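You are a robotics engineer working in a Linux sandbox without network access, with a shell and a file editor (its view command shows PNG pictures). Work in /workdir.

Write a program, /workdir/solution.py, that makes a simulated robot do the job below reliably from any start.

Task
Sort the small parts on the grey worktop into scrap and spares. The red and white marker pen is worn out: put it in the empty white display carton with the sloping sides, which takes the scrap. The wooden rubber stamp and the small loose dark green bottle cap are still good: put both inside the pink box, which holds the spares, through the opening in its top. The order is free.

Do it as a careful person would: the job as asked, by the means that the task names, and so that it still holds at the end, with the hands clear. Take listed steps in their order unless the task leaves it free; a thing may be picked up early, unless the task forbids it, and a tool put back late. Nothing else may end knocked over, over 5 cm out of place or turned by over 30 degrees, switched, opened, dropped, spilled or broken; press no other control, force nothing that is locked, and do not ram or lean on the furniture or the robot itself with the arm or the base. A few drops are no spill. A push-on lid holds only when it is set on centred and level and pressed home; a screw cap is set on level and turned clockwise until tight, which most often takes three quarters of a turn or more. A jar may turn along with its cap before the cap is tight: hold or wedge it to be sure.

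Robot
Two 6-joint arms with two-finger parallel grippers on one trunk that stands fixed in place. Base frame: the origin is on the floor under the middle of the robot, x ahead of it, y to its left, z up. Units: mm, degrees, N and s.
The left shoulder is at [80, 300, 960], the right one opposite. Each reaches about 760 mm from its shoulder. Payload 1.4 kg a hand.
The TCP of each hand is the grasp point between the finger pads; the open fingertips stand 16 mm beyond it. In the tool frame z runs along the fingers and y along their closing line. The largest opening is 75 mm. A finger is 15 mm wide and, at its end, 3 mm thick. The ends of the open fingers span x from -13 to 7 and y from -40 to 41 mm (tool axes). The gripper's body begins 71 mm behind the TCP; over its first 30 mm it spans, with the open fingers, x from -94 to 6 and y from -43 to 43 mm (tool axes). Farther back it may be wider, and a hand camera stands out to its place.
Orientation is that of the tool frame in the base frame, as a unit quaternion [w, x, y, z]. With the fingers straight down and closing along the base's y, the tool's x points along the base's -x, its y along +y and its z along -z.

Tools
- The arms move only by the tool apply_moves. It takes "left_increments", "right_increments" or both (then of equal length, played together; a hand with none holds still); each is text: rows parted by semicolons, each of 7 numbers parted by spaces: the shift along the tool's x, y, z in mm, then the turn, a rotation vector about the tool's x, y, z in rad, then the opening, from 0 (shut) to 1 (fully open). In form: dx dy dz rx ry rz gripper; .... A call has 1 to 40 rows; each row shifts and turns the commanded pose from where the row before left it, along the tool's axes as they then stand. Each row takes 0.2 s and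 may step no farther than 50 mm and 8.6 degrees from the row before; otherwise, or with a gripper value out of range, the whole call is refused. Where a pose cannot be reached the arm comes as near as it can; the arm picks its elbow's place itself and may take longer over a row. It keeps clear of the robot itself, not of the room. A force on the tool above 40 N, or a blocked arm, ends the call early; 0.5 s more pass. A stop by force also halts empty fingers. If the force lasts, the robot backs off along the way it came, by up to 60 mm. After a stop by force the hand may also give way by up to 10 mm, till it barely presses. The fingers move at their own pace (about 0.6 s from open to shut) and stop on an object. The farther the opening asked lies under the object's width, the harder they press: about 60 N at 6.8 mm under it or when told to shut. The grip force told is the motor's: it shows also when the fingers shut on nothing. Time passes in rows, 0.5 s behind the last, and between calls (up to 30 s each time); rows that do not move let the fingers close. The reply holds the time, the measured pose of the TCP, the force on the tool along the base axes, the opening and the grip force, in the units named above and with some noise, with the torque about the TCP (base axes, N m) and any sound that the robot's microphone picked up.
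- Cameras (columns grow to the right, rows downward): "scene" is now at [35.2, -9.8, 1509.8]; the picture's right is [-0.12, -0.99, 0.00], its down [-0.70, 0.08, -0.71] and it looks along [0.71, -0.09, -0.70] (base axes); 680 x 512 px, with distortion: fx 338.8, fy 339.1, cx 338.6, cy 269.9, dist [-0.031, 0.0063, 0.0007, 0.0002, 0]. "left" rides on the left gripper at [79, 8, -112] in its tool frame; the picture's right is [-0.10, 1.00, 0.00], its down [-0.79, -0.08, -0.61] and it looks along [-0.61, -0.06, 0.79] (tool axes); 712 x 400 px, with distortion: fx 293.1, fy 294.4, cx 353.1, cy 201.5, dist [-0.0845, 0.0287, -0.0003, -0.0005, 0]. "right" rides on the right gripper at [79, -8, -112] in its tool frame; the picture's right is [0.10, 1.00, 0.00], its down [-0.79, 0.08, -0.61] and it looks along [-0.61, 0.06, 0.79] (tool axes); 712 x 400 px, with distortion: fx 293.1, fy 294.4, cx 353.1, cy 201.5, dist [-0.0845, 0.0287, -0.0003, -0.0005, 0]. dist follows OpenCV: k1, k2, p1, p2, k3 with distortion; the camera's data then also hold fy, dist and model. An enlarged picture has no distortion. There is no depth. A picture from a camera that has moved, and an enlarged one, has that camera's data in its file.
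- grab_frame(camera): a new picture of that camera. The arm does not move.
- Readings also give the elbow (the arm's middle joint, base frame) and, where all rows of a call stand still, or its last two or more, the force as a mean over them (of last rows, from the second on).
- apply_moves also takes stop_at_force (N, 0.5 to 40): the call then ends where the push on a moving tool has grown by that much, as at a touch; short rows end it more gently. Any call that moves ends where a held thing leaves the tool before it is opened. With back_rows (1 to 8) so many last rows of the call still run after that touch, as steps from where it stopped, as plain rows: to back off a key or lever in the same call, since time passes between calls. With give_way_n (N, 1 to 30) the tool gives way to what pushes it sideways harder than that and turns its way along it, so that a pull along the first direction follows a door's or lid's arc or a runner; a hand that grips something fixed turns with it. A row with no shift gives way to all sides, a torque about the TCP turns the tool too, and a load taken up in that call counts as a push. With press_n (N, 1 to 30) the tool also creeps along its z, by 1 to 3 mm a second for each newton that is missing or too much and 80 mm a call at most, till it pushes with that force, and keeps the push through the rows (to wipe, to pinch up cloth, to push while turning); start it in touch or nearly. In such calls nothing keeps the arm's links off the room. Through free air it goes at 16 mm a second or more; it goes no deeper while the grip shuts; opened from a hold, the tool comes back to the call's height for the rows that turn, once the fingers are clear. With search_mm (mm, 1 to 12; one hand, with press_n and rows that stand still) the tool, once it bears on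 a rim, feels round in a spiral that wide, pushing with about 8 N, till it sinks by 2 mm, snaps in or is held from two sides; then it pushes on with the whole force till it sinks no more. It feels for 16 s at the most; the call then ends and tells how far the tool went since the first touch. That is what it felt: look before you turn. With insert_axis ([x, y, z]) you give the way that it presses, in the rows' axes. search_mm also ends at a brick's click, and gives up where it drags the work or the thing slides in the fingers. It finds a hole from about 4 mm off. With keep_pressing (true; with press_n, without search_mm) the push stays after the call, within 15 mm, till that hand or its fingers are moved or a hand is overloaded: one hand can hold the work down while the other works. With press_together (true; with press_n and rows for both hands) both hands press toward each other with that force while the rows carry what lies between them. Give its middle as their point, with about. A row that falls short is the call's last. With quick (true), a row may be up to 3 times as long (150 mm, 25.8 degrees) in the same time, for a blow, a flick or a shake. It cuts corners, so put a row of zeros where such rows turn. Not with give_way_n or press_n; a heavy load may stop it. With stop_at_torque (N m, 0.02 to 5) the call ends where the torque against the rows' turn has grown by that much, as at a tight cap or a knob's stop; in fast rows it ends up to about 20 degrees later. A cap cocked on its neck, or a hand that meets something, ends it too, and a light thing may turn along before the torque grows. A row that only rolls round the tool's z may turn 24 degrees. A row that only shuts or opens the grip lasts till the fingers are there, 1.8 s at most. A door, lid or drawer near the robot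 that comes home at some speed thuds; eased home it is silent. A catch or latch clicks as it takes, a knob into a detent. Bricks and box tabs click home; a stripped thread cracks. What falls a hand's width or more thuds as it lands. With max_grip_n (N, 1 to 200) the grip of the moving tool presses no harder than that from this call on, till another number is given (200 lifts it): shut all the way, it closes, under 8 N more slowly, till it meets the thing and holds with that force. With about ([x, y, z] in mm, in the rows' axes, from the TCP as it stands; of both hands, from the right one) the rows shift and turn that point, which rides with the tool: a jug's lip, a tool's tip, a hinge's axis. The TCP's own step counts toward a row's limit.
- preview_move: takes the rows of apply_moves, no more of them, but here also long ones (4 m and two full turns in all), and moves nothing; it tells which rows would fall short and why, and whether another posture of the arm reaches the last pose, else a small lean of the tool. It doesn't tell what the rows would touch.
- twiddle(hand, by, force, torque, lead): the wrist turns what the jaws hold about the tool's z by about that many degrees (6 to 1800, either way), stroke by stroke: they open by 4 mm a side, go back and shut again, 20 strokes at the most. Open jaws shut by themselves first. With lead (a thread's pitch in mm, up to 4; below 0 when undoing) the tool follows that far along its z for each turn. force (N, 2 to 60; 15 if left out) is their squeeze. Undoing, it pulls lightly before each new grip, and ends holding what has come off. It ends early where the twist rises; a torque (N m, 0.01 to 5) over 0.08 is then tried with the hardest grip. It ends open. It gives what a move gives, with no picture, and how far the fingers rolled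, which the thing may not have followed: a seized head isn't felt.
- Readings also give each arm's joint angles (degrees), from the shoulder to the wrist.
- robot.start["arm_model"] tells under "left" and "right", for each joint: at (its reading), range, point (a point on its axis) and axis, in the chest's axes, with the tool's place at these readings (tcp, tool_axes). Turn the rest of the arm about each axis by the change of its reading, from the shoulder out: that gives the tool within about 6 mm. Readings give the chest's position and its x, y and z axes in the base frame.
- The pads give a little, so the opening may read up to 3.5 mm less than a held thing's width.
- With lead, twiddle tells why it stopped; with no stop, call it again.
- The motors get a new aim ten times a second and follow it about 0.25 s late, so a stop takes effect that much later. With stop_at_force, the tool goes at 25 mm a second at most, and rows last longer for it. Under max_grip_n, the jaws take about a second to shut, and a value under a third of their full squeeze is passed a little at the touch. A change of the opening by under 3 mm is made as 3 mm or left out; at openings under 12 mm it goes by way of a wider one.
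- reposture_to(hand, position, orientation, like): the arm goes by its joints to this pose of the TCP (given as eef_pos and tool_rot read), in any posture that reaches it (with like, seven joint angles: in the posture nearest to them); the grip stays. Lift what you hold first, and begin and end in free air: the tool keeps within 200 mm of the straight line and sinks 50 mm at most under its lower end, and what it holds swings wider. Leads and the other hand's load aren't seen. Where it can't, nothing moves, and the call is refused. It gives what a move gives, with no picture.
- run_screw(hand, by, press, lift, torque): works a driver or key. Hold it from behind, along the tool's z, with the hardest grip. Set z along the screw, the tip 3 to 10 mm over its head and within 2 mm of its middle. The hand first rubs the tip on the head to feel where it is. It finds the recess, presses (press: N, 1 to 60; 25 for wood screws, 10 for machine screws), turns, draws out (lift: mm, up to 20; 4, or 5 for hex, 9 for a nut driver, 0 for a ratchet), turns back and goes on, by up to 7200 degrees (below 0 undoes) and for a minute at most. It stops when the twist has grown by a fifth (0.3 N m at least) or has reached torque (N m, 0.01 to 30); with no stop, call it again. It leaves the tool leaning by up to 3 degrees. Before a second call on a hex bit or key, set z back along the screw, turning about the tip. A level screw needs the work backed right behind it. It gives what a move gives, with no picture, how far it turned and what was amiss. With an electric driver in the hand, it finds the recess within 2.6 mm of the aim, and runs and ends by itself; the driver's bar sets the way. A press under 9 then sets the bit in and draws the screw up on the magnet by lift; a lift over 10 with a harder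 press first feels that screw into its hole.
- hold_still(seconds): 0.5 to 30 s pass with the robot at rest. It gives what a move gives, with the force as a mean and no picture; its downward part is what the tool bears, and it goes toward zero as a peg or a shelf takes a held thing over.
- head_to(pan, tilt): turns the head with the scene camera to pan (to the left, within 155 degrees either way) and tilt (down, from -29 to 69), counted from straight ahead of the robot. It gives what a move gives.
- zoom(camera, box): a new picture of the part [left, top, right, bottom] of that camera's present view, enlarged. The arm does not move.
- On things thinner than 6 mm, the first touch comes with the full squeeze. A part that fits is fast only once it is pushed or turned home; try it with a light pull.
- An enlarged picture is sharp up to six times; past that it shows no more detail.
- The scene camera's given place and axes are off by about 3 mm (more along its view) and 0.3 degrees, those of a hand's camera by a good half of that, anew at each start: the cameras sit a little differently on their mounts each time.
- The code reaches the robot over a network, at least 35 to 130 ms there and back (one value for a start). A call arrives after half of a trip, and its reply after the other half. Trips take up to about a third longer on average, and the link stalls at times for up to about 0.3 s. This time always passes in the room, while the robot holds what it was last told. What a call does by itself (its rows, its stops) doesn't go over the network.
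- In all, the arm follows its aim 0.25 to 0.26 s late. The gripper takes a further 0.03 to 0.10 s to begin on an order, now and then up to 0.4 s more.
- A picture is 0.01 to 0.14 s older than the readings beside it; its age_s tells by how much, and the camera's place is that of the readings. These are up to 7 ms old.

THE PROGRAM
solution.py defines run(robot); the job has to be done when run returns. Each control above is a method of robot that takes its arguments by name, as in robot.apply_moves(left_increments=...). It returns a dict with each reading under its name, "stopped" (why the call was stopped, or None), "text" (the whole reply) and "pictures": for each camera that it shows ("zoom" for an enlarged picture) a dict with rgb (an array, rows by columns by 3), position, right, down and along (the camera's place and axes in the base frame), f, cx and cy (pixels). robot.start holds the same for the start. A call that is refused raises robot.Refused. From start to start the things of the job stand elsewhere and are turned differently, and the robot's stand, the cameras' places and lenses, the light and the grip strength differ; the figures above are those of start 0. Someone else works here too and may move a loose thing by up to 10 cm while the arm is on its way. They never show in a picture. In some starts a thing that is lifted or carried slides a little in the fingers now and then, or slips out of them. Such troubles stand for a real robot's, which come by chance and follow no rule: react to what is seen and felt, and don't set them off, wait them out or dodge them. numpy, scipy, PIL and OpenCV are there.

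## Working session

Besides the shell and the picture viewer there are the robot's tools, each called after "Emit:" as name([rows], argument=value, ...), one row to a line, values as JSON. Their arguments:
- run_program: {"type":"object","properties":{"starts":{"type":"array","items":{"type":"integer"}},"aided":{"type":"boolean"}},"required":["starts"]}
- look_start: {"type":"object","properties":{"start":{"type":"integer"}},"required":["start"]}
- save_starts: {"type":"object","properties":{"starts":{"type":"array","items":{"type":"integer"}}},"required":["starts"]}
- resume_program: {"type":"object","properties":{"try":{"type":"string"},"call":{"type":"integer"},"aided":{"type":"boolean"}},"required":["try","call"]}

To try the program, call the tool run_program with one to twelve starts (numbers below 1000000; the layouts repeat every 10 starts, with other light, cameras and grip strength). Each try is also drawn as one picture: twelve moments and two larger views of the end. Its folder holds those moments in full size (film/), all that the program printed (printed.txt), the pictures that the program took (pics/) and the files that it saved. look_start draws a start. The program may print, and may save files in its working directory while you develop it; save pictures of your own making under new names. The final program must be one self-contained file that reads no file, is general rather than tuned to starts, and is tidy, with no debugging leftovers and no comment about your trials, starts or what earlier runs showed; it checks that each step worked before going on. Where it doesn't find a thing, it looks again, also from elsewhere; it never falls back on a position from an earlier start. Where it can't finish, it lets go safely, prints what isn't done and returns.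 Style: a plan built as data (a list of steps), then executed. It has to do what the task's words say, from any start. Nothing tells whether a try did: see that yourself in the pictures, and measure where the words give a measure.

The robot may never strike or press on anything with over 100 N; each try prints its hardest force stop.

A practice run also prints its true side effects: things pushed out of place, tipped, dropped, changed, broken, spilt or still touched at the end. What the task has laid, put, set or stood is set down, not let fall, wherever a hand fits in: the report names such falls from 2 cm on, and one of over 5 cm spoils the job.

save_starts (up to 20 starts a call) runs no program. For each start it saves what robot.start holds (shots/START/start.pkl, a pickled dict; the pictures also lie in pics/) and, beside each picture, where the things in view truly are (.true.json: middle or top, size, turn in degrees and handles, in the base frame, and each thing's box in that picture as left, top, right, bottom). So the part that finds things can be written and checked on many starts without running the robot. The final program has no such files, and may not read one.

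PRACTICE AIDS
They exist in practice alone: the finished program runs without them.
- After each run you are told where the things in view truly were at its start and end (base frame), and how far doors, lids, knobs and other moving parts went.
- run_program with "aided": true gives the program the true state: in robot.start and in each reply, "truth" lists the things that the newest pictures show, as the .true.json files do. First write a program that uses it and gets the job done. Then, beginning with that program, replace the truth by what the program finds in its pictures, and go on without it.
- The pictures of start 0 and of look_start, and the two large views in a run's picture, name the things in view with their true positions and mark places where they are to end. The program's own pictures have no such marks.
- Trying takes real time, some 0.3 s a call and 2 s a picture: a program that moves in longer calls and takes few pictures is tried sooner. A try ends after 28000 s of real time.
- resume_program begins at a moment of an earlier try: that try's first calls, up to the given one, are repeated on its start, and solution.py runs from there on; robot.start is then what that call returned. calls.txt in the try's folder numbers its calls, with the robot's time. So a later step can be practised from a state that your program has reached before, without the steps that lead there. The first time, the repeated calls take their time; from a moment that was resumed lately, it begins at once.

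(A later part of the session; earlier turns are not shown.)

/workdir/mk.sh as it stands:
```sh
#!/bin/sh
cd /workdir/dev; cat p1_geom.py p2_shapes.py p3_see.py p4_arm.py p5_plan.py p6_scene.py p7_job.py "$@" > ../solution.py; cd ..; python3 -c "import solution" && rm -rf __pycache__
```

View /workdir/pics/v.png

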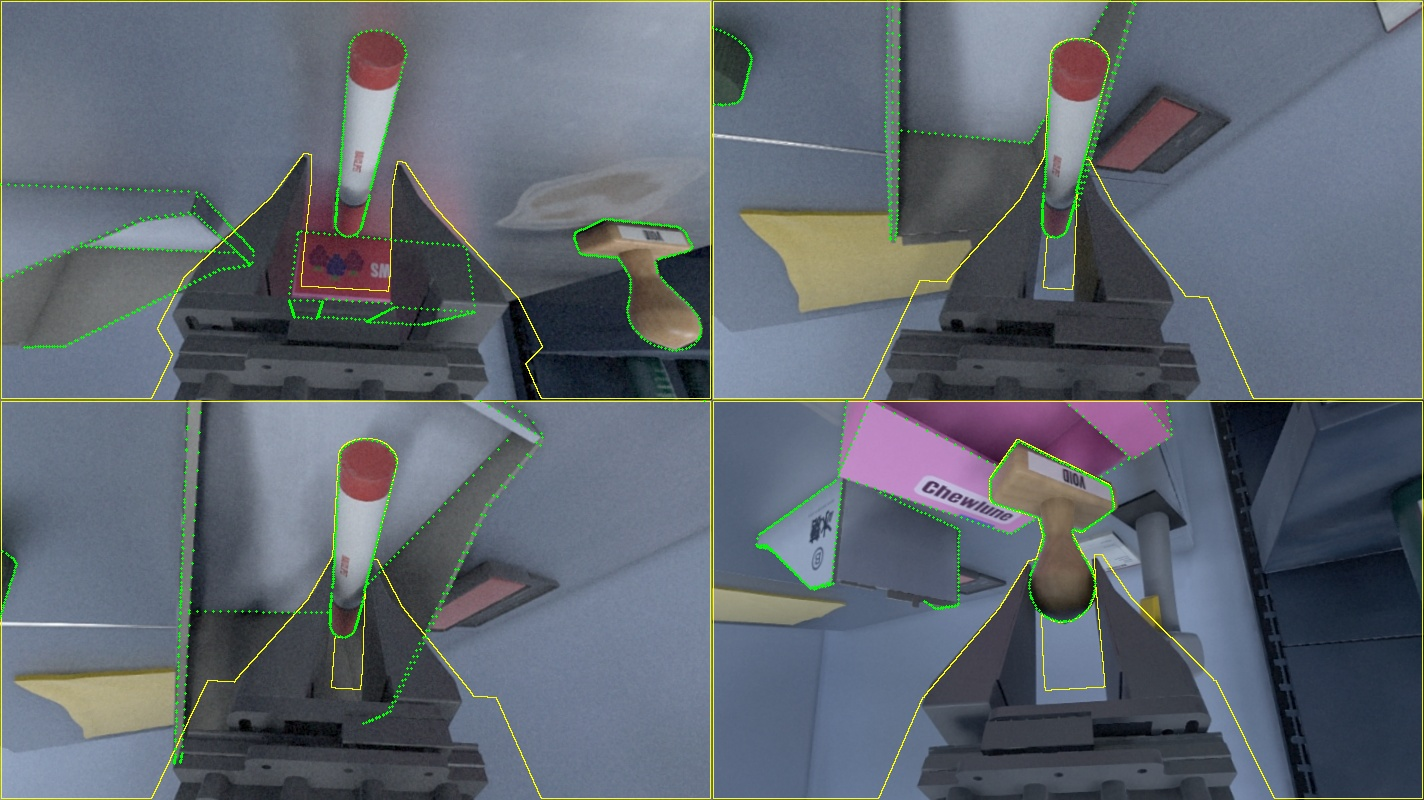

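```bash
cd /workdir; ls; ls dev; cat dev/mk.sh; wc -l dev/p*.py; cat dev/p1_geom.py dev/p2_shapes.py
```

```text
dev
mk.sh
pics
runs
shots
solution.py
start0
D.pkl
cal.py
cal2.py
chk.py
col.py
dbg.py
e2.py
e3.py
fits.pkl
good1.py
kin0.py
m.py
meas.py
mont.py
ov.py
p1_geom.py
p2_shapes.py
p3_see.py
p4_arm.py
p5_plan.py
p6_scene.py
p7_job.py
s.py
th.py
tj.py
tp.py
tv.py
x1.py
  132 dev/p1_geom.py
  154 dev/p2_shapes.py
  285 dev/p3_see.py
  147 dev/p4_arm.py
  392 dev/p5_plan.py
  114 dev/p6_scene.py
  184 dev/p7_job.py
 1408 total
import itertools
from dataclasses import dataclass, field

import cv2
import numpy as np
from scipy.spatial import ConvexHull
from scipy.spatial.transform import Rotation

TOP = 870.0                                   # height of the worktop
WORK_AREA = ((340.0, 830.0), (-470.0, 400.0))  # the x and y range in which things are looked for
UP = np.array([0.0, 0.0, 1.0])


# ---------------------------------------------------------------- poses (4 x 4, also in stacks)

def turn(axis, degrees):
    angle = np.radians(np.asarray(degrees, float))
    i, j = {"x": (1, 2), "y": (2, 0), "z": (0, 1)}[axis]
    pose = np.tile(np.eye(4), angle.shape + (1, 1))
    pose[..., i, i] = pose[..., j, j] = np.cos(angle)
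    pose[..., j, i], pose[..., i, j] = np.sin(angle), -np.sin(angle)
    return pose


def shift(x=0.0, y=0.0, z=0.0):
    offset = np.stack(np.broadcast_arrays(x, y, z), -1)
    pose = np.tile(np.eye(4), offset.shape[:-1] + (1, 1))
    pose[..., :3, 3] = offset
    return pose


def nudge(pivot, step):
    """The motion by step = (shift in mm, rotation vector in degrees) about a point."""
    step = np.asarray(step, float)
    pose = np.tile(np.eye(4), step.shape[:-1] + (1, 1))
    pose[..., :3, :3] = Rotation.from_rotvec(step[..., 3:], degrees=True).as_matrix()
    pose[..., :3, 3] = pivot + step[..., :3] - pose[..., :3, :3] @ pivot
    return pose


def difference(start, end):
    """The step for nudge that takes one pose to another."""
    rotation = Rotation.from_matrix(end[:3, :3] @ start[:3, :3].T)
    return np.r_[end[:3, 3] - start[:3, 3], rotation.as_rotvec(degrees=True)]


def invert(pose):
    return np.linalg.inv(pose)


def carry(pose, points):
    return points @ np.swapaxes(pose[..., :3, :3], -1, -2) + pose[..., None, :3, 3]


def unit(vectors):
    return vectors / np.maximum(np.linalg.norm(vectors, axis=-1, keepdims=True), 1e-9)


def grid(*ranges):
    return [axis.ravel() for axis in np.meshgrid(*ranges, indexing="ij")]


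def ramp(value, low, high):
    return np.clip((value - low) / (high - low), 0.0, 1.0)


# ---------------------------------------------------------------- shapes

class Solid:
    """A convex piece of a thing."""

    def __init__(self, points):
        hull = ConvexHull(np.asarray(points, float))
        self.points = hull.points[hull.vertices]
        self.triangles, self.normals = hull.points[hull.simplices], hull.equations[:, :3]
        self.planes = np.unique(hull.equations.round(4), axis=0)

    def gap(self, points):
        """Distance from the surface, negative inside; never more than the true distance."""
        return (points @ self.planes[:, :3].T + self.planes[:, 3]).max(-1)

    def hides(self, eye, points, grow=0.0):
        start = self.planes[:, :3] @ eye + self.planes[:, 3] - grow
        end = points @ self.planes[:, :3].T + self.planes[:, 3] - grow
        with np.errstate(divide="ignore", invalid="ignore"):
            crossing = start / (start - end)
        enter = np.where(start > 0, np.where(end > 0, 2.0, crossing), 0.0).max(1)
        leave = np.where((start <= 0) & (end > 0), crossing, 1.0).min(1)
        return enter < leave

    def surface(self, spacing):
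        """Evenly strewn points of the surface, with their normals."""
        a, b, c = np.swapaxes(self.triangles, 0, 1)
        total = np.cumsum(np.linalg.norm(np.cross(b - a, c - a), axis=1) / 2)
        count = np.arange(int(total[-1] / spacing ** 2) + 1) + 0.5
        face = np.searchsorted(total, count / len(count) * total[-1])
        u, v = np.sqrt(count * 0.7549 % 1)[:, None], (count * 0.5698 % 1)[:, None]
        return a[face] + u * (b[face] - a[face] + v * (c[face] - b[face])), self.normals[face]

    def outline(self, eye):
        """The closed line along which the piece is seen edge-on."""
        rays = self.points - eye
        ahead = unit(rays.mean(0))
        across = np.linalg.svd(ahead[None])[2][1:]
        flat = 1000 * (rays @ across.T) / np.maximum(rays @ ahead, 1.0)[:, None]
        ring = cv2.convexHull(flat.astype(np.float32), returnPoints=False)[:, 0]
        return self.points[np.r_[ring, ring[0]]]


def block(x, y, z):
    return Solid(list(itertools.product(x, y, z)))


def turned(profile, axis="z"):
    """A round piece from its (place along the axis, radius) pairs."""
    angles = np.arange(24) * np.pi / 12
    points = np.array([(r * np.cos(a), r * np.sin(a), h) for h, r in profile for a in angles])
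    return Solid(points if axis == "z" else points[:, [2, 0, 1]])


def along(lines, spacing):
    """Evenly spaced points on polylines, with the lines' directions there."""
    points, directions = [], []
    for line in map(np.asarray, lines):
        steps = np.diff(line, axis=0)
        ends = np.cumsum(np.linalg.norm(steps, axis=1))
        count = max(int(ends[-1] / spacing), 1)
        places = (np.arange(count) + 0.5) * ends[-1] / count
        part = np.searchsorted(ends, places)
        directions.append(unit(steps[part]))
        points.append(line[part + 1] - directions[-1] * (ends[part] - places)[:, None])
    return np.vstack(points), np.vstack(directions)


PINK, RED, WOOD, GREEN, KHAKI, WHITE = range(6)
UNKNOWN = -1


@dataclass(eq=False)
class Shape:
    """What a thing looks like. Its frame is in the middle of its foot."""
    name: str
    solids: list
    paint: object            # the colour at given points with given normals
    colour: int              # the colour that sets it off from the worktop
    grain: float             # spacing of the points that are compared with a picture
    rests: list              # the ways it can lie, each with the turn after which it looks the same
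    lines: list = None       # its sharp edges; round things are known by their outline

    def __post_init__(self):
        points, normals = map(np.vstack, zip(*(solid.surface(self.grain) for solid in self.solids)))
        colours = self.paint(points, normals)
        keep = (colours != UNKNOWN) & (self.gap(points + 0.5 * normals) > 0)
        self.spots, self.normals, self.colours = points[keep], normals[keep], colours[keep]
        self.corners = np.vstack([solid.points for solid in self.solids])
        self.skin, self.hull = (np.vstack([self.corners] + [solid.surface(spacing)[0] for solid in self.solids])
                                for spacing in (1.3, 5.0))
        self.middle = (self.corners.min(0) + self.corners.max(0)) / 2
        self.radius = np.linalg.norm(self.corners - self.middle, axis=1).max()
        self.rests = [(self.settled(pose), period) for pose, period in self.rests]

    def gap(self, points):
        return np.min([solid.gap(points) for solid in self.solids], axis=0)

    def hides(self, eye, points, grow=0.0):
        return np.any([solid.hides(eye, points, grow) for solid in self.solids], axis=0)

    def settled(self, pose):
        """The turned shape, put with its middle over the origin and its lowest point at height 0."""
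        x, y, _ = carry(pose, self.middle[None])[0]
        return shift(-x, -y, -carry(pose, self.corners)[:, 2].min()) @ pose

    def edges(self, eye, spacing):
        """The points of its edges that are seen from eye, with the edges' directions."""
        if self.lines:
            points, directions = along(self.lines, spacing)
            seen = ~self.hides(eye, points, -0.3)
            return points[seen], directions[seen]
        found = []
        for solid in self.solids:
            points, directions = along([solid.outline(eye)], spacing)
            seen = np.ones(len(points), bool)
            for other in self.solids:
                if other is not solid:
                    seen &= ~other.hides(eye, eye + 1.5 * (points - eye), 0.3)
            found.append((points[seen], directions[seen]))
        return tuple(map(np.vstack, zip(*found)))


def loop(x, y, z):
    return [(x[0], y[0], z), (x[1], y[0], z), (x[1], y[1], z), (x[0], y[1], z), (x[0], y[0], z)]


SLOT = (-7.3, 48.1)  # the opening in the top of the pink box, along the box's x


def pink_box(p=(73, 59.8, 54.2, 54.3, 53.4, 54, 52, -7.3, 48.1)):
    x, y, z, lid_edge, strip_edge, z2, wall, s0, s1 = p
    card = 1.2
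    flaps = [[(-x, z), (s0, lid_edge)], [(s1, strip_edge), (x, z2)]]
    solids = [Solid([(a, b, c - d) for a, c in flap for b in (-y, y) for d in (0, card)]) for flap in flaps]
    solids += [block((-x, x), (s * y, s * (y - card)), (0, wall)) for s in (-1, 1)]
    solids += [block((s * x, s * (x - card)), (-y, y), (0, wall)) for s in (-1, 1)]
    solids += [block((-x, x), (-y, y), (0, 4))]
    lines = [[(a, -y, c), (b, -y, d), (b, y, d), (a, y, c), (a, -y, c)] for (a, c), (b, d) in flaps]
    lines += [loop((-x, x), (-y, y), 0)] + [[(a, b, 0), (a, b, wall)] for a in (-x, x) for b in (-y, y)]
    lines += [[(a, b, wall) for a in (s0, s1)] for b in (-y, y)]

    def paint(points, normals):
        label = (points[:, 0] < -38) & (points[:, 2] > wall)
        printed_side = points[:, 1] < -y + 0.5
        return np.where(label, UNKNOWN, np.where(printed_side, RED, PINK))

    return Shape("pink box", solids, paint, PINK, 14, [(np.eye(4), 360)], lines)


def white_carton(p=(61, 91, 2.7, 2.5, 13.8, -61, 20, 56, 91, 93, 13.8)):
    x, y, card, floor, a, b, c, d, e, f, lip = p
    rim = [(-y, a), (b, c), (d, e), (y, f)]
    solids = [block((-x, x), (-y, y), (0, floor)), block((-x, x), (-y, card - y), (0, lip)),
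              block((-x, x), (y - card, y), (0, 88)), block((-58, 20), (y - card, y), (88, 94))]
    lines = [loop((-x, x), (-y, y), 0), [(-x, -y, lip), (x, -y, lip)],
             [(card - x, y - card, floor), (x - card, y - card, floor)]]
    for s in (-1, 1):
        for piece in (rim[:2], rim[1:]):
            side = piece + [(piece[0][0], 0), (piece[-1][0], 0)]
            solids.append(Solid([(s * a, b, c) for a in (x, x - card) for b, c in side]))
        lines += [[(s * a, b, c) for b, c in rim] for a in (x, x - card)]
        lines += [[(s * x, b, 0), (s * x, b, c)] for b, c in (rim[0], rim[-1])]
        lines += [[(s * (x - card), b, floor) for b in (card - y, y - card)]]

    def paint(points, normals):
        inward = (points[:, :2] * normals[:, :2]).sum(1) < -40
        high = points[:, 1] > -70
        return np.where(inward & high, KHAKI, np.where((normals[:, 2] > 0.5) & (points[:, 2] > 2), UNKNOWN, WHITE))

    return Shape("white carton", solids, paint, KHAKI, 14, [(np.eye(4), 360)], lines)


def rubber_stamp(p=(30.7, 14.8, 17.1, 4.3, 9.8, 7, 34, 16, 60.5, 44.6, 10.6)):
    x, y, z, r, foot, neck, waist, ball, knob, h, rh = p
    base = Solid([(sx * (x - a), sy * (y - b), c) for sx in (-1, 1) for sy in (-1, 1)
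                  for a, b, c in [(r / 2, r / 2, 0), (0, r / 2, 4), (r / 2, 0, 4), (0, r / 2, z - r / 2), (r / 2, 0, z - r / 2), (r / 2, r / 2, z)]])
    dome = [(knob + (78 - knob) * np.sin(a), ball * np.cos(a)) for a in np.radians([-20, 0, 18, 36, 54, 72, 86])]
    solids = [base, turned([(z, foot), (waist, neck)]), turned([(waist, neck), (h, rh)]), turned([(h, rh)] + dome)]

    def paint(points, normals):
        label = (points[:, 2] < z - 2) & (normals[:, 2] < 0.5) & (np.abs(normals[:, 0]) < 0.5)
        return np.where(label, UNKNOWN, WOOD)

    rests = [(np.eye(4), 180), (turn("x", 88), 360), (turn("y", 90), 360), (turn("y", 110), 360)]
    return Shape("rubber stamp", solids, paint, WOOD, 5, rests)


def bottle_cap(p=(12, 28, 1.4)):
    r, h, c = p
    solids = [turned([(0, r), (h - c, r), (h, r - c)])]
    return Shape("bottle cap", solids, lambda points, normals: np.full(len(points), GREEN), GREEN, 4,
                 [(np.eye(4), 1), (turn("y", 90), 180)])


def marker_pen(p=(67.5, 8.4, 9, 2, 19.5)):
    end, barrel, cap, c, joint = p
    solids = [turned([(-end, barrel - 1), (1 - end, barrel), (joint, barrel)], "x"),
              turned([(joint, cap), (end - 4, cap), (end, cap - c)], "x")]

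    def paint(points, normals):
        x = points[:, 0]
        return np.where((x > 22) | (x < -61), RED, np.where((x < 16) & (x > -57), WHITE, UNKNOWN))

    return Shape("marker pen", solids, paint, RED, 5, [(np.eye(4), 360)])


BOX, CARTON, STAMP, CAP, PEN = SHAPES = pink_box(), white_carton(), rubber_stamp(), bottle_cap(), marker_pen()


# ---------------------------------------------------------------- the hand, in the tool frame

FINGER = [(16, -8, 3), (0, -17, 6), (-20, -33, 11), (-40, -56, 18), (-60, -94, 27), (-75, -94, 27)]  # z, back, thickness
PALM = [block((-94, 6), (-43, 43), (-60, -101))]


def fingers(width):
    """The pieces of both fingers at that opening."""
    return [Solid([(x, side * (width / 2 + y), z) for z, back, thick in FINGER[k:k + 3]
                   for x in (back, 7) for y in (0, thick)]) for side in (-1, 1) for k in (0, 2, 3)]cat: dev/mk.sh: No such file or directory
```

```bash
cd /workdir; cat dev/p3_see.py
```

```text
# ---------------------------------------------------------------- pictures

def band(value, low, high, soft):
    return ramp(value, low - soft, low + soft) * ramp(value, high + soft, high - soft)


def sample(image, pixels):
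    """The image at the given pixels (..., 2), interpolated; 0 outside it."""
    flat = pixels.reshape(-1, 2).astype(np.float32)
    padded = np.zeros((-(-max(len(flat), 1) // 512) * 512, 2), np.float32)
    padded[:len(flat)] = np.clip(flat, -9, 9999)
    values = cv2.remap(image, padded.reshape(-1, 512, 2), None, cv2.INTER_LINEAR)
    return values.reshape((-1,) + image.shape[2:])[:len(flat)].reshape(pixels.shape[:-1] + image.shape[2:])


class View:
    """A picture without distortion, with its camera's pose and its colours sorted into classes."""

    def __init__(self, picture, grey=None):
        self.focal = np.array([picture["f"], picture.get("fy", picture["f"])])
        self.centre = np.array([picture["cx"], picture["cy"]])
        rgb = picture["rgb"]
        if "dist" in picture:
            matrix = np.vstack([np.c_[np.diag(self.focal), self.centre], UP])
            rgb = cv2.undistort(rgb, matrix, np.asarray(picture["dist"], float))
        self.rgb = rgb = rgb.astype(np.float32)
        self.leave_out(np.pad(np.zeros(np.subtract(rgb.shape[:2], 2), np.uint8), 1, constant_values=1))
        axes = np.column_stack([picture[key] for key in ("right", "down", "along")])
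        self.pose = shift(*picture["position"])
        self.pose[:3, :3] = Rotation.from_matrix(axes).as_matrix()
        self.grey = self.worktop_grey() if grey is None else grey
        self.classes = self.colour_classes()
        mix = np.array([[0.33, 0.34, 0.33], [1.2, -1.2, 0.0], [0.0, -1.2, 1.2]], np.float32)
        self.tones = cv2.GaussianBlur(rgb * (80 / self.grey).astype(np.float32), (0, 0), 0.8) @ mix.T

    def leave_out(self, hidden):
        self.hidden, self.blurs = hidden, {}
        self.margin = cv2.distanceTransform(1 - hidden, cv2.DIST_L2, 3)

    def cover(self, solids, pose):
        """Leaves out the part of the picture that these pieces fill."""
        for solid in solids:
            pixels = np.clip(self.project(carry(pose, solid.points)), -9999, 9999).astype(np.int32)
            cv2.fillConvexPoly(self.hidden, cv2.convexHull(pixels), 1)
        self.leave_out(self.hidden)

    def project(self, points, pose=None):
        local = carry(invert(self.pose if pose is None else pose), points)
        return self.centre + self.focal * local[..., :2] / np.maximum(local[..., 2:], 1.0)

    def shows(self, pixels, border=2):
        return sample(self.margin, pixels) > border

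    def worktop_grey(self):
        """The worktop's colour here: the light and the camera's cast are judged by it."""
        x, y = grid(np.arange(430, 850, 7.0), np.arange(-350, 250, 7.0))
        pixels = self.project(np.c_[x, y, np.full(len(x), TOP)])
        colours = sample(cv2.blur(self.rgb, (5, 5)), pixels[self.shows(pixels)])
        if len(colours) < 200:
            colours = self.rgb[::5, ::5].reshape(-1, 3)
        logs = np.log(colours + 6)
        plain = (np.abs(logs[:, 0] - logs[:, 1] + 0.1) < 0.2) & (np.abs(logs[:, 2] - logs[:, 1] - 0.2) < 0.25)
        logs = logs[plain] if plain.sum() > 50 else logs
        logs = logs[logs.mean(1) >= np.percentile(logs.mean(1), 30)]
        return np.exp(np.median(logs - logs[:, 1:2], axis=0) + np.median(logs[:, 1]))

    def colour_classes(self):
        logs = np.log((cv2.GaussianBlur(self.rgb, (0, 0), 1.0) + 6) / self.grey)
        red, blue, light = logs[..., 0] - logs[..., 1], logs[..., 2] - logs[..., 1], logs.mean(2)
        hue, depth = np.degrees(np.arctan2(blue, red)), np.hypot(red, blue)
        maps = {PINK: band(hue, 10, 50, 4) * ramp(depth, 0.3, 0.45),
                RED: band(hue, -28, 10, 4) * ramp(depth, 0.3, 0.45),
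                WOOD: band(hue, -71, -30, 5) * ramp(depth, 0.2, 0.32),
                GREEN: band(hue, -165, -95, 7) * ramp(depth, 0.1, 0.22) * ramp(light, 0.1, -0.2),
                KHAKI: band(hue, -105, -50, 10) * band(depth, 0.09, 0.5, 0.04) * ramp(light, 0.3, 0.0),
                WHITE: ramp(light, -0.1, 0.35) * ramp(depth, 0.32, 0.2)}
        return [maps[colour].astype(np.float32) for colour in sorted(maps)]

    def blurred(self, sigma):
        """The colour classes and the edge tensor (xx, xy, yy), as seen with that much blur."""
        if sigma not in self.blurs:
            tones = cv2.GaussianBlur(self.tones, (0, 0), 0.8)
            dx, dy = (cv2.Sobel(tones, cv2.CV_32F, i, 1 - i) / 8 for i in (1, 0))
            tensor = np.dstack([(a * b).sum(2) for a, b in ((dx, dx), (dx, dy), (dy, dy))])
            power = tensor[..., :1] + tensor[..., 2:]
            shown = (self.margin > 2).astype(np.float32)
            tensor *= shown[..., None] / (power + 6 * np.median(power) + 4)
            self.blurs[sigma] = ([shown * cv2.GaussianBlur(image, (0, 0), sigma) for image in self.classes],
                                 shown[..., None] * cv2.GaussianBlur(tensor, (0, 0), sigma) * (1 + sigma / 4))
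        return self.blurs[sigma]


def screens_of(things, but):
    return [(shape.solids, pose) for shape, pose in things.items() if shape is not but]


class Marks:
    """The points of a thing that a camera at eye would see: coloured spots, edges, and a halo round it."""

    def __init__(self, shape, pose, eye, screens=(), spacing=None):
        own_eye = carry(invert(pose), eye[None])[0]
        self.colour = shape.colour
        facing = (unit(own_eye - shape.spots) * shape.normals).sum(1) > 0.25
        spots, colours = shape.spots[facing], shape.colours[facing]
        seen = ~shape.hides(own_eye, spots, -0.3)
        edges, directions = shape.edges(own_eye, spacing or shape.grain)
        side = unit(np.cross(directions, edges - own_eye)) * max(shape.grain / 2, 4)
        halo = np.vstack([edges + side, edges - side])
        halo = halo[~shape.hides(own_eye, own_eye + 2 * (halo - own_eye), 2.0)]
        spots, colours = carry(pose, spots[seen]), colours[seen]
        edges, directions, halo = carry(pose, edges), directions @ pose[:3, :3].T, carry(pose, halo)
        self.whole = len(edges)
        open_to = [self.unscreened(points, eye, screens) for points in (spots, edges, halo)]
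        self.spots, self.colours = spots[open_to[0]], colours[open_to[0]]
        self.edges, self.directions, self.halo = edges[open_to[1]], directions[open_to[1]], halo[open_to[2]]

    @staticmethod
    def unscreened(points, eye, screens):
        seen = np.ones(len(points), bool)
        for solids, pose in screens:
            local = carry(invert(pose), np.vstack([eye, points]))
            for solid in solids:
                seen &= ~solid.hides(local[0], local[1:], 1.0)
        return seen

    def normals(self, view, camera):
        step = view.project(self.edges + self.directions, camera) - view.project(self.edges, camera)
        return unit(step)[:, ::-1] * (1, -1)

    def colour_match(self, view, cameras, sigma):
        """How well the colours agree, up to 1, for each pose of the camera."""
        classes = view.blurred(sigma)[0]
        pixels = view.project(self.spots, cameras)
        shares = []
        for colour in np.unique(self.colours):
            own = pixels[:, self.colours == colour]
            shares.append((sample(classes[colour], own).sum(1), view.shows(own).sum(1)))
        hits, counts = np.moveaxis(np.array(shares, float).reshape(-1, 2, len(cameras)), 1, 0)
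        weights = np.sqrt(counts)
        inside = (hits / np.maximum(weights, 1)).sum(0) / np.maximum(weights.sum(0), 3)
        pixels = view.project(self.halo, cameras)
        return inside - sample(classes[self.colour], pixels).sum(1) / np.maximum(view.shows(pixels).sum(1), 5)

    def edge_match(self, view, cameras, sigma):
        """How well the edges agree, up to about 1, for each pose of the camera."""
        x, y = self.normals(view, cameras[len(cameras) // 2]).T
        pixels = view.project(self.edges, cameras)
        tensor = sample(view.blurred(sigma)[1], pixels)
        across = (tensor * np.c_[x * x, 2 * x * y, y * y]).sum(-1)
        agreeing = 1.5 * across - 0.5 * (tensor[..., 0] + tensor[..., 2])
        return agreeing.sum(1) / np.maximum(view.shows(pixels).sum(1), 10)

    def match(self, view, cameras, sigma):
        return self.colour_match(view, cameras, sigma) + self.edge_match(view, cameras, sigma)

    def measure(self, view, camera, reach):
        """Finds the picture's edge next to each edge point: pixel, normal and weight."""
        pixels, normals = view.project(self.edges, camera), self.normals(view, camera)
        offsets = np.arange(-reach - 1.5, reach + 1.6, 0.5)
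        places = pixels[:, None] + offsets[:, None] * normals[:, None]
        profile = np.mean([sample(view.tones, places + k * normals[:, None, ::-1] * (1, -1))
                           for k in (-1.5, 0, 1.5)], axis=0)
        slope = np.linalg.norm(profile[:, 2:] - profile[:, :-2], axis=2)
        before, here, after = slope[:, :-2], slope[:, 1:-1], slope[:, 2:]
        offsets = offsets[2:-2]
        merit = np.sqrt(here) * (here >= before) * (here > after) * np.exp(-0.5 * (offsets / (0.7 * reach)) ** 2)
        best = np.arange(len(pixels)), merit.argmax(1)
        bend = np.minimum(before[best] - 2 * here[best] + after[best], -1e-6)
        offset = offsets[best[1]] + 0.25 * np.clip((before[best] - after[best]) / bend, -1, 1)
        weight = ramp(here[best], 1.2, 4.0) * (merit[best] > 0) * view.shows(pixels, reach + 3)
        return pixels + offset[:, None] * normals, normals, weight


@dataclass(eq=False)
class Freedom:
    """How far a pose may be changed to fit a picture: spreads for the six numbers of a nudge."""
    pose: np.ndarray
    spread: tuple
    pivot: np.ndarray = None
    step: np.ndarray = field(default_factory=lambda: np.zeros(6))

    def fitted(self, change=0.0):
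        return nudge(self.pose[:3, 3] if self.pivot is None else self.pivot, self.step + change) @ self.pose


FIXED = (1e-4,) * 6


def on_level(slide, swing, height=1e-4):
    return slide, slide, height, 1e-4, 1e-4, swing


def fit_edges(view, camera, things, screens=(), reaches=(8, 5, 3, 2, 2)):
    """Moves the camera and the things (shape: Freedom) till their edges lie on the picture's.

    Gives, for each thing, the share of its edge points in view that were met, and their number."""
    freedoms = [camera] + list(things.values())
    probes = np.vstack([np.zeros(6), 0.01 * np.eye(6)])
    prior = np.concatenate([freedom.spread for freedom in freedoms]) ** -2.0
    support = {}
    for reach in reaches:
        found = []
        for shape, freedom in things.items():
            others = [(other.solids, f.fitted()) for other, f in things.items() if other is not shape]
            marks = Marks(shape, freedom.fitted(), camera.fitted()[:3, 3], list(screens) + others, shape.grain / 3)
            in_view = view.shows(view.project(marks.edges, camera.fitted()), reach + 3).sum()
            found.append((carry(invert(freedom.fitted()), marks.edges), in_view,
                          *marks.measure(view, camera.fitted(), reach)))
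        for _ in range(4):
            steps = np.concatenate([freedom.step for freedom in freedoms])
            matrix, vector = np.diag(prior), -prior * steps
            for k, ((shape, freedom), (points, in_view, pixels, normals, weight)) in enumerate(
                    zip(things.items(), found), 1):
                seen = np.concatenate([view.project(carry(freedom.fitted(), points), camera.fitted(probes)),
                                       view.project(carry(freedom.fitted(probes[1:]), points), camera.fitted())])
                misses = ((seen - pixels) * normals).sum(-1)
                slopes = (misses[1:] - misses[0]) / 0.01
                trust = weight * np.maximum(1 - (misses[0] / (0.9 * reach)) ** 2, 0) ** 2 / reach ** 2
                columns = np.r_[0:6, 6 * k:6 * k + 6]
                matrix[np.ix_(columns, columns)] += (slopes * trust) @ slopes.T
                vector[columns] -= slopes @ (trust * misses[0])
                support[shape] = (weight * (np.abs(misses[0]) < 1.2)).sum() / max(in_view, 1), in_view
            for freedom, change in zip(freedoms, np.linalg.solve(matrix, vector).reshape(-1, 6)):
                freedom.step = freedom.step + change
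    return support


def search(view, shape, rests, area=WORK_AREA, level=TOP, screens=(), keep=4):
    """The likeliest poses of a thing that rests at the given height, as (match, pose), best first."""
    pitch, tile = shape.grain * 0.7 + 1, 110.0
    offsets = shift(*grid(*[np.arange(-tile / 2, tile / 2, pitch)] * 2))
    sigma = 2.0 if shape.grain < 10 else 4.0
    found = []
    for x, y in zip(*grid(*(np.arange(low + tile / 2, high + tile / 2, tile) for low, high in area))):
        around = np.c_[tuple(grid(*(c + np.arange(-70, 70, 4.0) for c in (x, y)), [level + shape.middle[2]]))]
        if sample(view.classes[shape.colour], view.project(around)).sum() < 4:
            continue
        for rest, period in rests:
            for yaw in np.arange(0, period, 12):
                pose = shift(x, y, level) @ turn("z", yaw) @ rest
                marks = Marks(shape, pose, view.pose[:3, 3], screens, 1.5 * shape.grain)
                match = marks.match(view, invert(offsets) @ view.pose, sigma)
                found.append((match.max(), offsets[match.argmax()] @ pose))
    best = []
    for match, pose in sorted(found, key=lambda entry: -entry[0]):
        steps = [np.abs(difference(pose, other)) for _, other in best]
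        if len(best) < keep and all(step[:3].max() > 20 or step[3:].max() > 20 for step in steps):
            best.append((match, pose))
    return best


def settle(view, shape, pose, screens=(), reaches=(6, 4, 3, 2, 2)):
    """Fits a resting thing to a picture, starting near it. Gives how well it fits, up to 2, and its pose."""
    pivot = carry(pose, shape.middle[None])[0]
    scale = view.focal[0] / np.linalg.norm(pivot - view.pose[:3, 3])
    x, y, yaw = grid(np.arange(-6, 7, 2.0), np.arange(-6, 7, 2.0), np.arange(-9, 10, 3.0))
    motions = nudge(pivot, np.c_[x, y, 0 * x, 0 * x, 0 * x, yaw])
    match = Marks(shape, pose, view.pose[:3, 3], screens).match(view, invert(motions) @ view.pose, round(1 + scale))
    freedom = Freedom(motions[match.argmax()] @ pose, on_level(10, 10), pivot)
    share, _ = fit_edges(view, Freedom(view.pose, FIXED), {shape: freedom}, screens, reaches)[shape]
    colours = Marks(shape, freedom.fitted(), view.pose[:3, 3], screens).colour_match(view, view.pose[None], 1)[0]
    return share + colours, freedom.fitted()


def align(view, camera, things, rng):
    """Brings a camera whose pose is only roughly known close enough for fit_edges."""
    spread = np.array(camera.spread, float)
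    scatter = np.diag(spread ** 2) * 1.5
    for sigma, rounds in ((8, 4), (4, 3), (2, 3)):
        pose = camera.fitted()
        marks = {shape: Marks(shape, place, pose[:3, 3], screens_of(things, shape)) for shape, place in things.items()}
        for _ in range(rounds):
            changes = rng.multivariate_normal(np.zeros(6), scatter, 400)
            changes[200] = 0
            cameras = camera.fitted(changes)
            merit = -0.02 * (((camera.step + changes) / spread) ** 2).sum(1)
            for shape, mark in marks.items():
                in_view = view.shows(view.project(mark.edges, pose)).sum() / max(mark.whole, 1)
                if in_view > 0.15:
                    merit += min(2 * in_view, 1) * mark.match(view, cameras, sigma)
            best = changes[np.argsort(-merit)[:25]]
            camera.step = camera.step + best.mean(0)
            scatter = 0.25 * scatter + 1.1 * np.cov(best.T)
```

```bash
cd /workdir; cat dev/p4_arm.py
```

```text
# ---------------------------------------------------------------- the arms

UPPER_ARM, FOREARM, WRIST = 264.0, np.array([245.0, 60.0]), 73.9
WRIST_TO_TCP = np.array([44.0, 0.0, 166.4])
JOINT_LOW = np.array([-120.0, -85.0, 2.0, -87.0, -72.0, -117.0])
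JOINT_HIGH = np.array([120.0, 115.0, 170.0, 87.0, 72.0, 117.0])
STICKING = np.array([0.12, 0.45, 0.3, 0.3, 0.15, 0.15])  # how far a moving joint trails its aim, at the least
WIDEST = 75.0


class Trouble(Exception):
    """A step has not worked; the plan has to be made anew."""


def pointing(heading, tilt):
    """The tool with level jaws and its fingers tilted from straight down towards the heading."""
    return turn("z", heading) @ turn("y", 180.0 - np.asarray(tilt))


class Arm:
    """One arm. Its poses are those of the room as the cameras see it, not those of its readings."""

    def __init__(self, robot, side):
        self.robot, self.side = robot, side
        start = robot.start
        self.base = np.add(start["chest position"], start["arm_model"][side]["point"][1])
        self.base[:2] = np.add(start["chest position"], start["arm_model"][side]["point"][0])[:2]
        self.note(start)
        self.aim, self.opening = self.read, WIDEST
        self.mount = invert(self.read) @ View(start["pictures"][side]).pose
        self.offset, self.twist = np.zeros(3), np.eye(4)
        self.doubt = 40                   # mm by which a part of the hand may be elsewhere than thought
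        self.grey = None                  # the worktop's colour as the hand's camera sees it
        self.holding = self.grip = None   # the held thing, and the pose of the tool in its frame
        outward = np.sign(self.base[1])
        self.parked = shift(self.base[0] + 160, self.base[1] + 90 * outward, TOP + 150) @ pointing(30 * outward, 10)

    def note(self, reply):
        self.read = shift(*reply[self.side + "_eef_pos"])
        self.read[:3, :3] = Rotation.from_quat(np.roll(reply[self.side + "_tool_rot"], -1)).as_matrix()
        self.width = reply[self.side + "_width"]

    @property
    def pose(self):
        return self.seen(self.read)

    def seen(self, read):
        return shift(*self.offset) @ read @ self.twist

    def as_read(self, pose):
        read = (pose.reshape(-1, 4) @ self.twist.T).reshape(pose.shape)
        read[..., :3, 3] -= self.offset
        return read

    def correct(self, read, true):
        """Takes in where the hand truly is at a reading."""
        self.offset, self.twist = true[:3, 3] - read[:3, 3], np.eye(4)
        self.twist[:3, :3] = read[:3, :3].T @ true[:3, :3]

    def forward(self, joints):
        swing, shoulder, elbow, pitch, yaw, roll = np.moveaxis(joints, -1, 0)
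        return self.seen(shift(*self.base) @ turn("z", swing) @ shift(20) @ turn("y", shoulder)
                         @ shift(z=UPPER_ARM) @ turn("y", elbow - 90) @ shift(FOREARM[0], 0, FOREARM[1])
                         @ turn("y", pitch) @ shift(WRIST) @ turn("z", yaw) @ turn("x", roll) @ turn("y", 90)
                         @ shift(*WRIST_TO_TCP))

    def inverse(self, pose):
        """The joint angles for poses, and the room that is left to the nearest limit, in degrees."""
        x, y, z, place = np.moveaxis(self.as_read(pose)[..., :3, :], (-1, -2), (0, 1))
        wrist = [place[i] - WRIST_TO_TCP[0] * x[i] - WRIST_TO_TCP[2] * z[i] - self.base[i] for i in range(3)]
        out = np.hypot(wrist[0], wrist[1])
        cos, sin = wrist[0] / out, wrist[1] / out
        pitch = np.arctan2(-z[2], cos * z[0] + sin * z[1])
        yaw = np.arcsin(np.clip(cos * z[1] - sin * z[0], -1, 1))
        roll = np.arctan2(cos * x[1] - sin * x[0], cos * y[1] - sin * y[0])
        out, high = out - 20 - WRIST * np.cos(pitch), wrist[2] + WRIST * np.sin(pitch)
        span, forearm = np.hypot(out, high), np.hypot(*FOREARM)
        bend = np.arccos(np.clip((span ** 2 - UPPER_ARM ** 2 - forearm ** 2) / (2 * UPPER_ARM * forearm), -1, 1))
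        shoulder = np.arctan2(out, high) - np.arctan2(forearm * np.sin(bend), UPPER_ARM + forearm * np.cos(bend))
        elbow = bend + np.arctan2(FOREARM[1], FOREARM[0])
        joints = np.degrees(np.stack([np.arctan2(sin, cos), shoulder, elbow,
                                      pitch + np.pi / 2 - shoulder - elbow, yaw, roll], -1))
        room = np.minimum(joints - JOINT_LOW, JOINT_HIGH - joints).min(-1)
        return joints, np.minimum(room, (UPPER_ARM + forearm - span) / 2 - 1)

    def within_reach(self, pose):
        """The pose, leaned outward and drawn back as little as it takes for the arm to get there."""
        lean, back = grid(np.arange(0, 61, 2.0), np.arange(0, 151, 6.0))
        out = unit(np.r_[pose[:2, 3] - self.base[:2], 0])
        poses = nudge(pose[:3, 3], np.c_[np.outer(-back, out), np.outer(lean, np.cross(out, UP))]) @ pose
        return poses[(lean + back + 40 * np.maximum(2 - self.inverse(poses)[1], 0)).argmin()]

    def climb(self, pose, rise):
        """The way from a pose straight up, as nearly as the arm can go it."""
        return [self.within_reach(shift(z=z) @ pose) for z in np.linspace(0, rise, int(rise / 15) + 2)]

    def swing(self, start, end):
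        return list(self.forward(np.linspace(self.inverse(start)[0], self.inverse(end)[0], 20)))

    def send(self, aims, **options):
        """Plays the commanded poses as rows. Gives the reason if the robot stopped."""
        rows = []
        for aim in aims:
            step = difference(np.eye(4), invert(self.aim) @ aim)
            rows.append(" ".join(f"{v:.5f}" for v in (*step[:3], *np.radians(step[3:]), self.opening / WIDEST)))
            self.aim = aim
        for first in range(0, len(rows), 40):
            reply = self.robot.apply_moves(**{self.side + "_increments": ";".join(rows[first:first + 40])}, **options)
            self.note(reply)
            if reply["stopped"]:
                self.aim = self.read
                return reply["stopped"]
        lag = np.abs(difference(self.read, self.aim))
        if lag[:3].max() > 20 or lag[3:].max() > 5:
            self.aim = self.read
        return None

    def follow(self, path, pace=24.0, keep_lag=False, **options):
        """Goes through the poses at that many mm a row, starting and ending gently."""
        aims = self.as_read(np.array(path))
        if keep_lag:
            lag = difference(self.read, self.aim)
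            aims = np.array([nudge(aim[:3, 3], lag) @ aim for aim in aims])
        aims = np.concatenate([self.aim[None], aims])
        steps = np.array([difference(a, b) for a, b in zip(aims, aims[1:])])
        lengths = np.maximum(np.linalg.norm(steps[:, :3], axis=1), 4 * np.linalg.norm(steps[:, 3:], axis=1)) + 1e-6
        ends = np.cumsum(lengths)
        count = int(ends[-1] / pace) + 1
        strides = np.minimum(np.minimum(np.arange(1, count + 3), np.arange(count + 2, 0, -1)), 3.0)
        strides = strides if count > 1 else np.ones(1)
        places = np.minimum(np.cumsum(strides) / strides.sum() * ends[-1], ends[-1])
        rows = [nudge(aims[k, :3, 3], steps[k] * (1 - (ends[k] - place) / lengths[k])) @ aims[k]
                for place, k in zip(places, np.searchsorted(ends, places))]
        return self.send(rows + rows[-1:], **options)

    def inch(self, pose, **options):
        """A short move that makes up for the joints' sag and friction."""
        now, aimed, wanted = self.inverse(np.array([self.pose, self.seen(self.aim), pose]))[0]
        way = np.sign(wanted - now) * (np.abs(wanted - now) > 0.2)
        lag = np.where((aimed - now) * way < STICKING * np.abs(way), STICKING * way, aimed - now)
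        return self.follow([self.forward(wanted + lag)], pace=8, **options)

    def set_jaws(self, opening, **options):
        self.opening = opening
        return self.send([self.aim] * (2 if opening else 6), **options)
```

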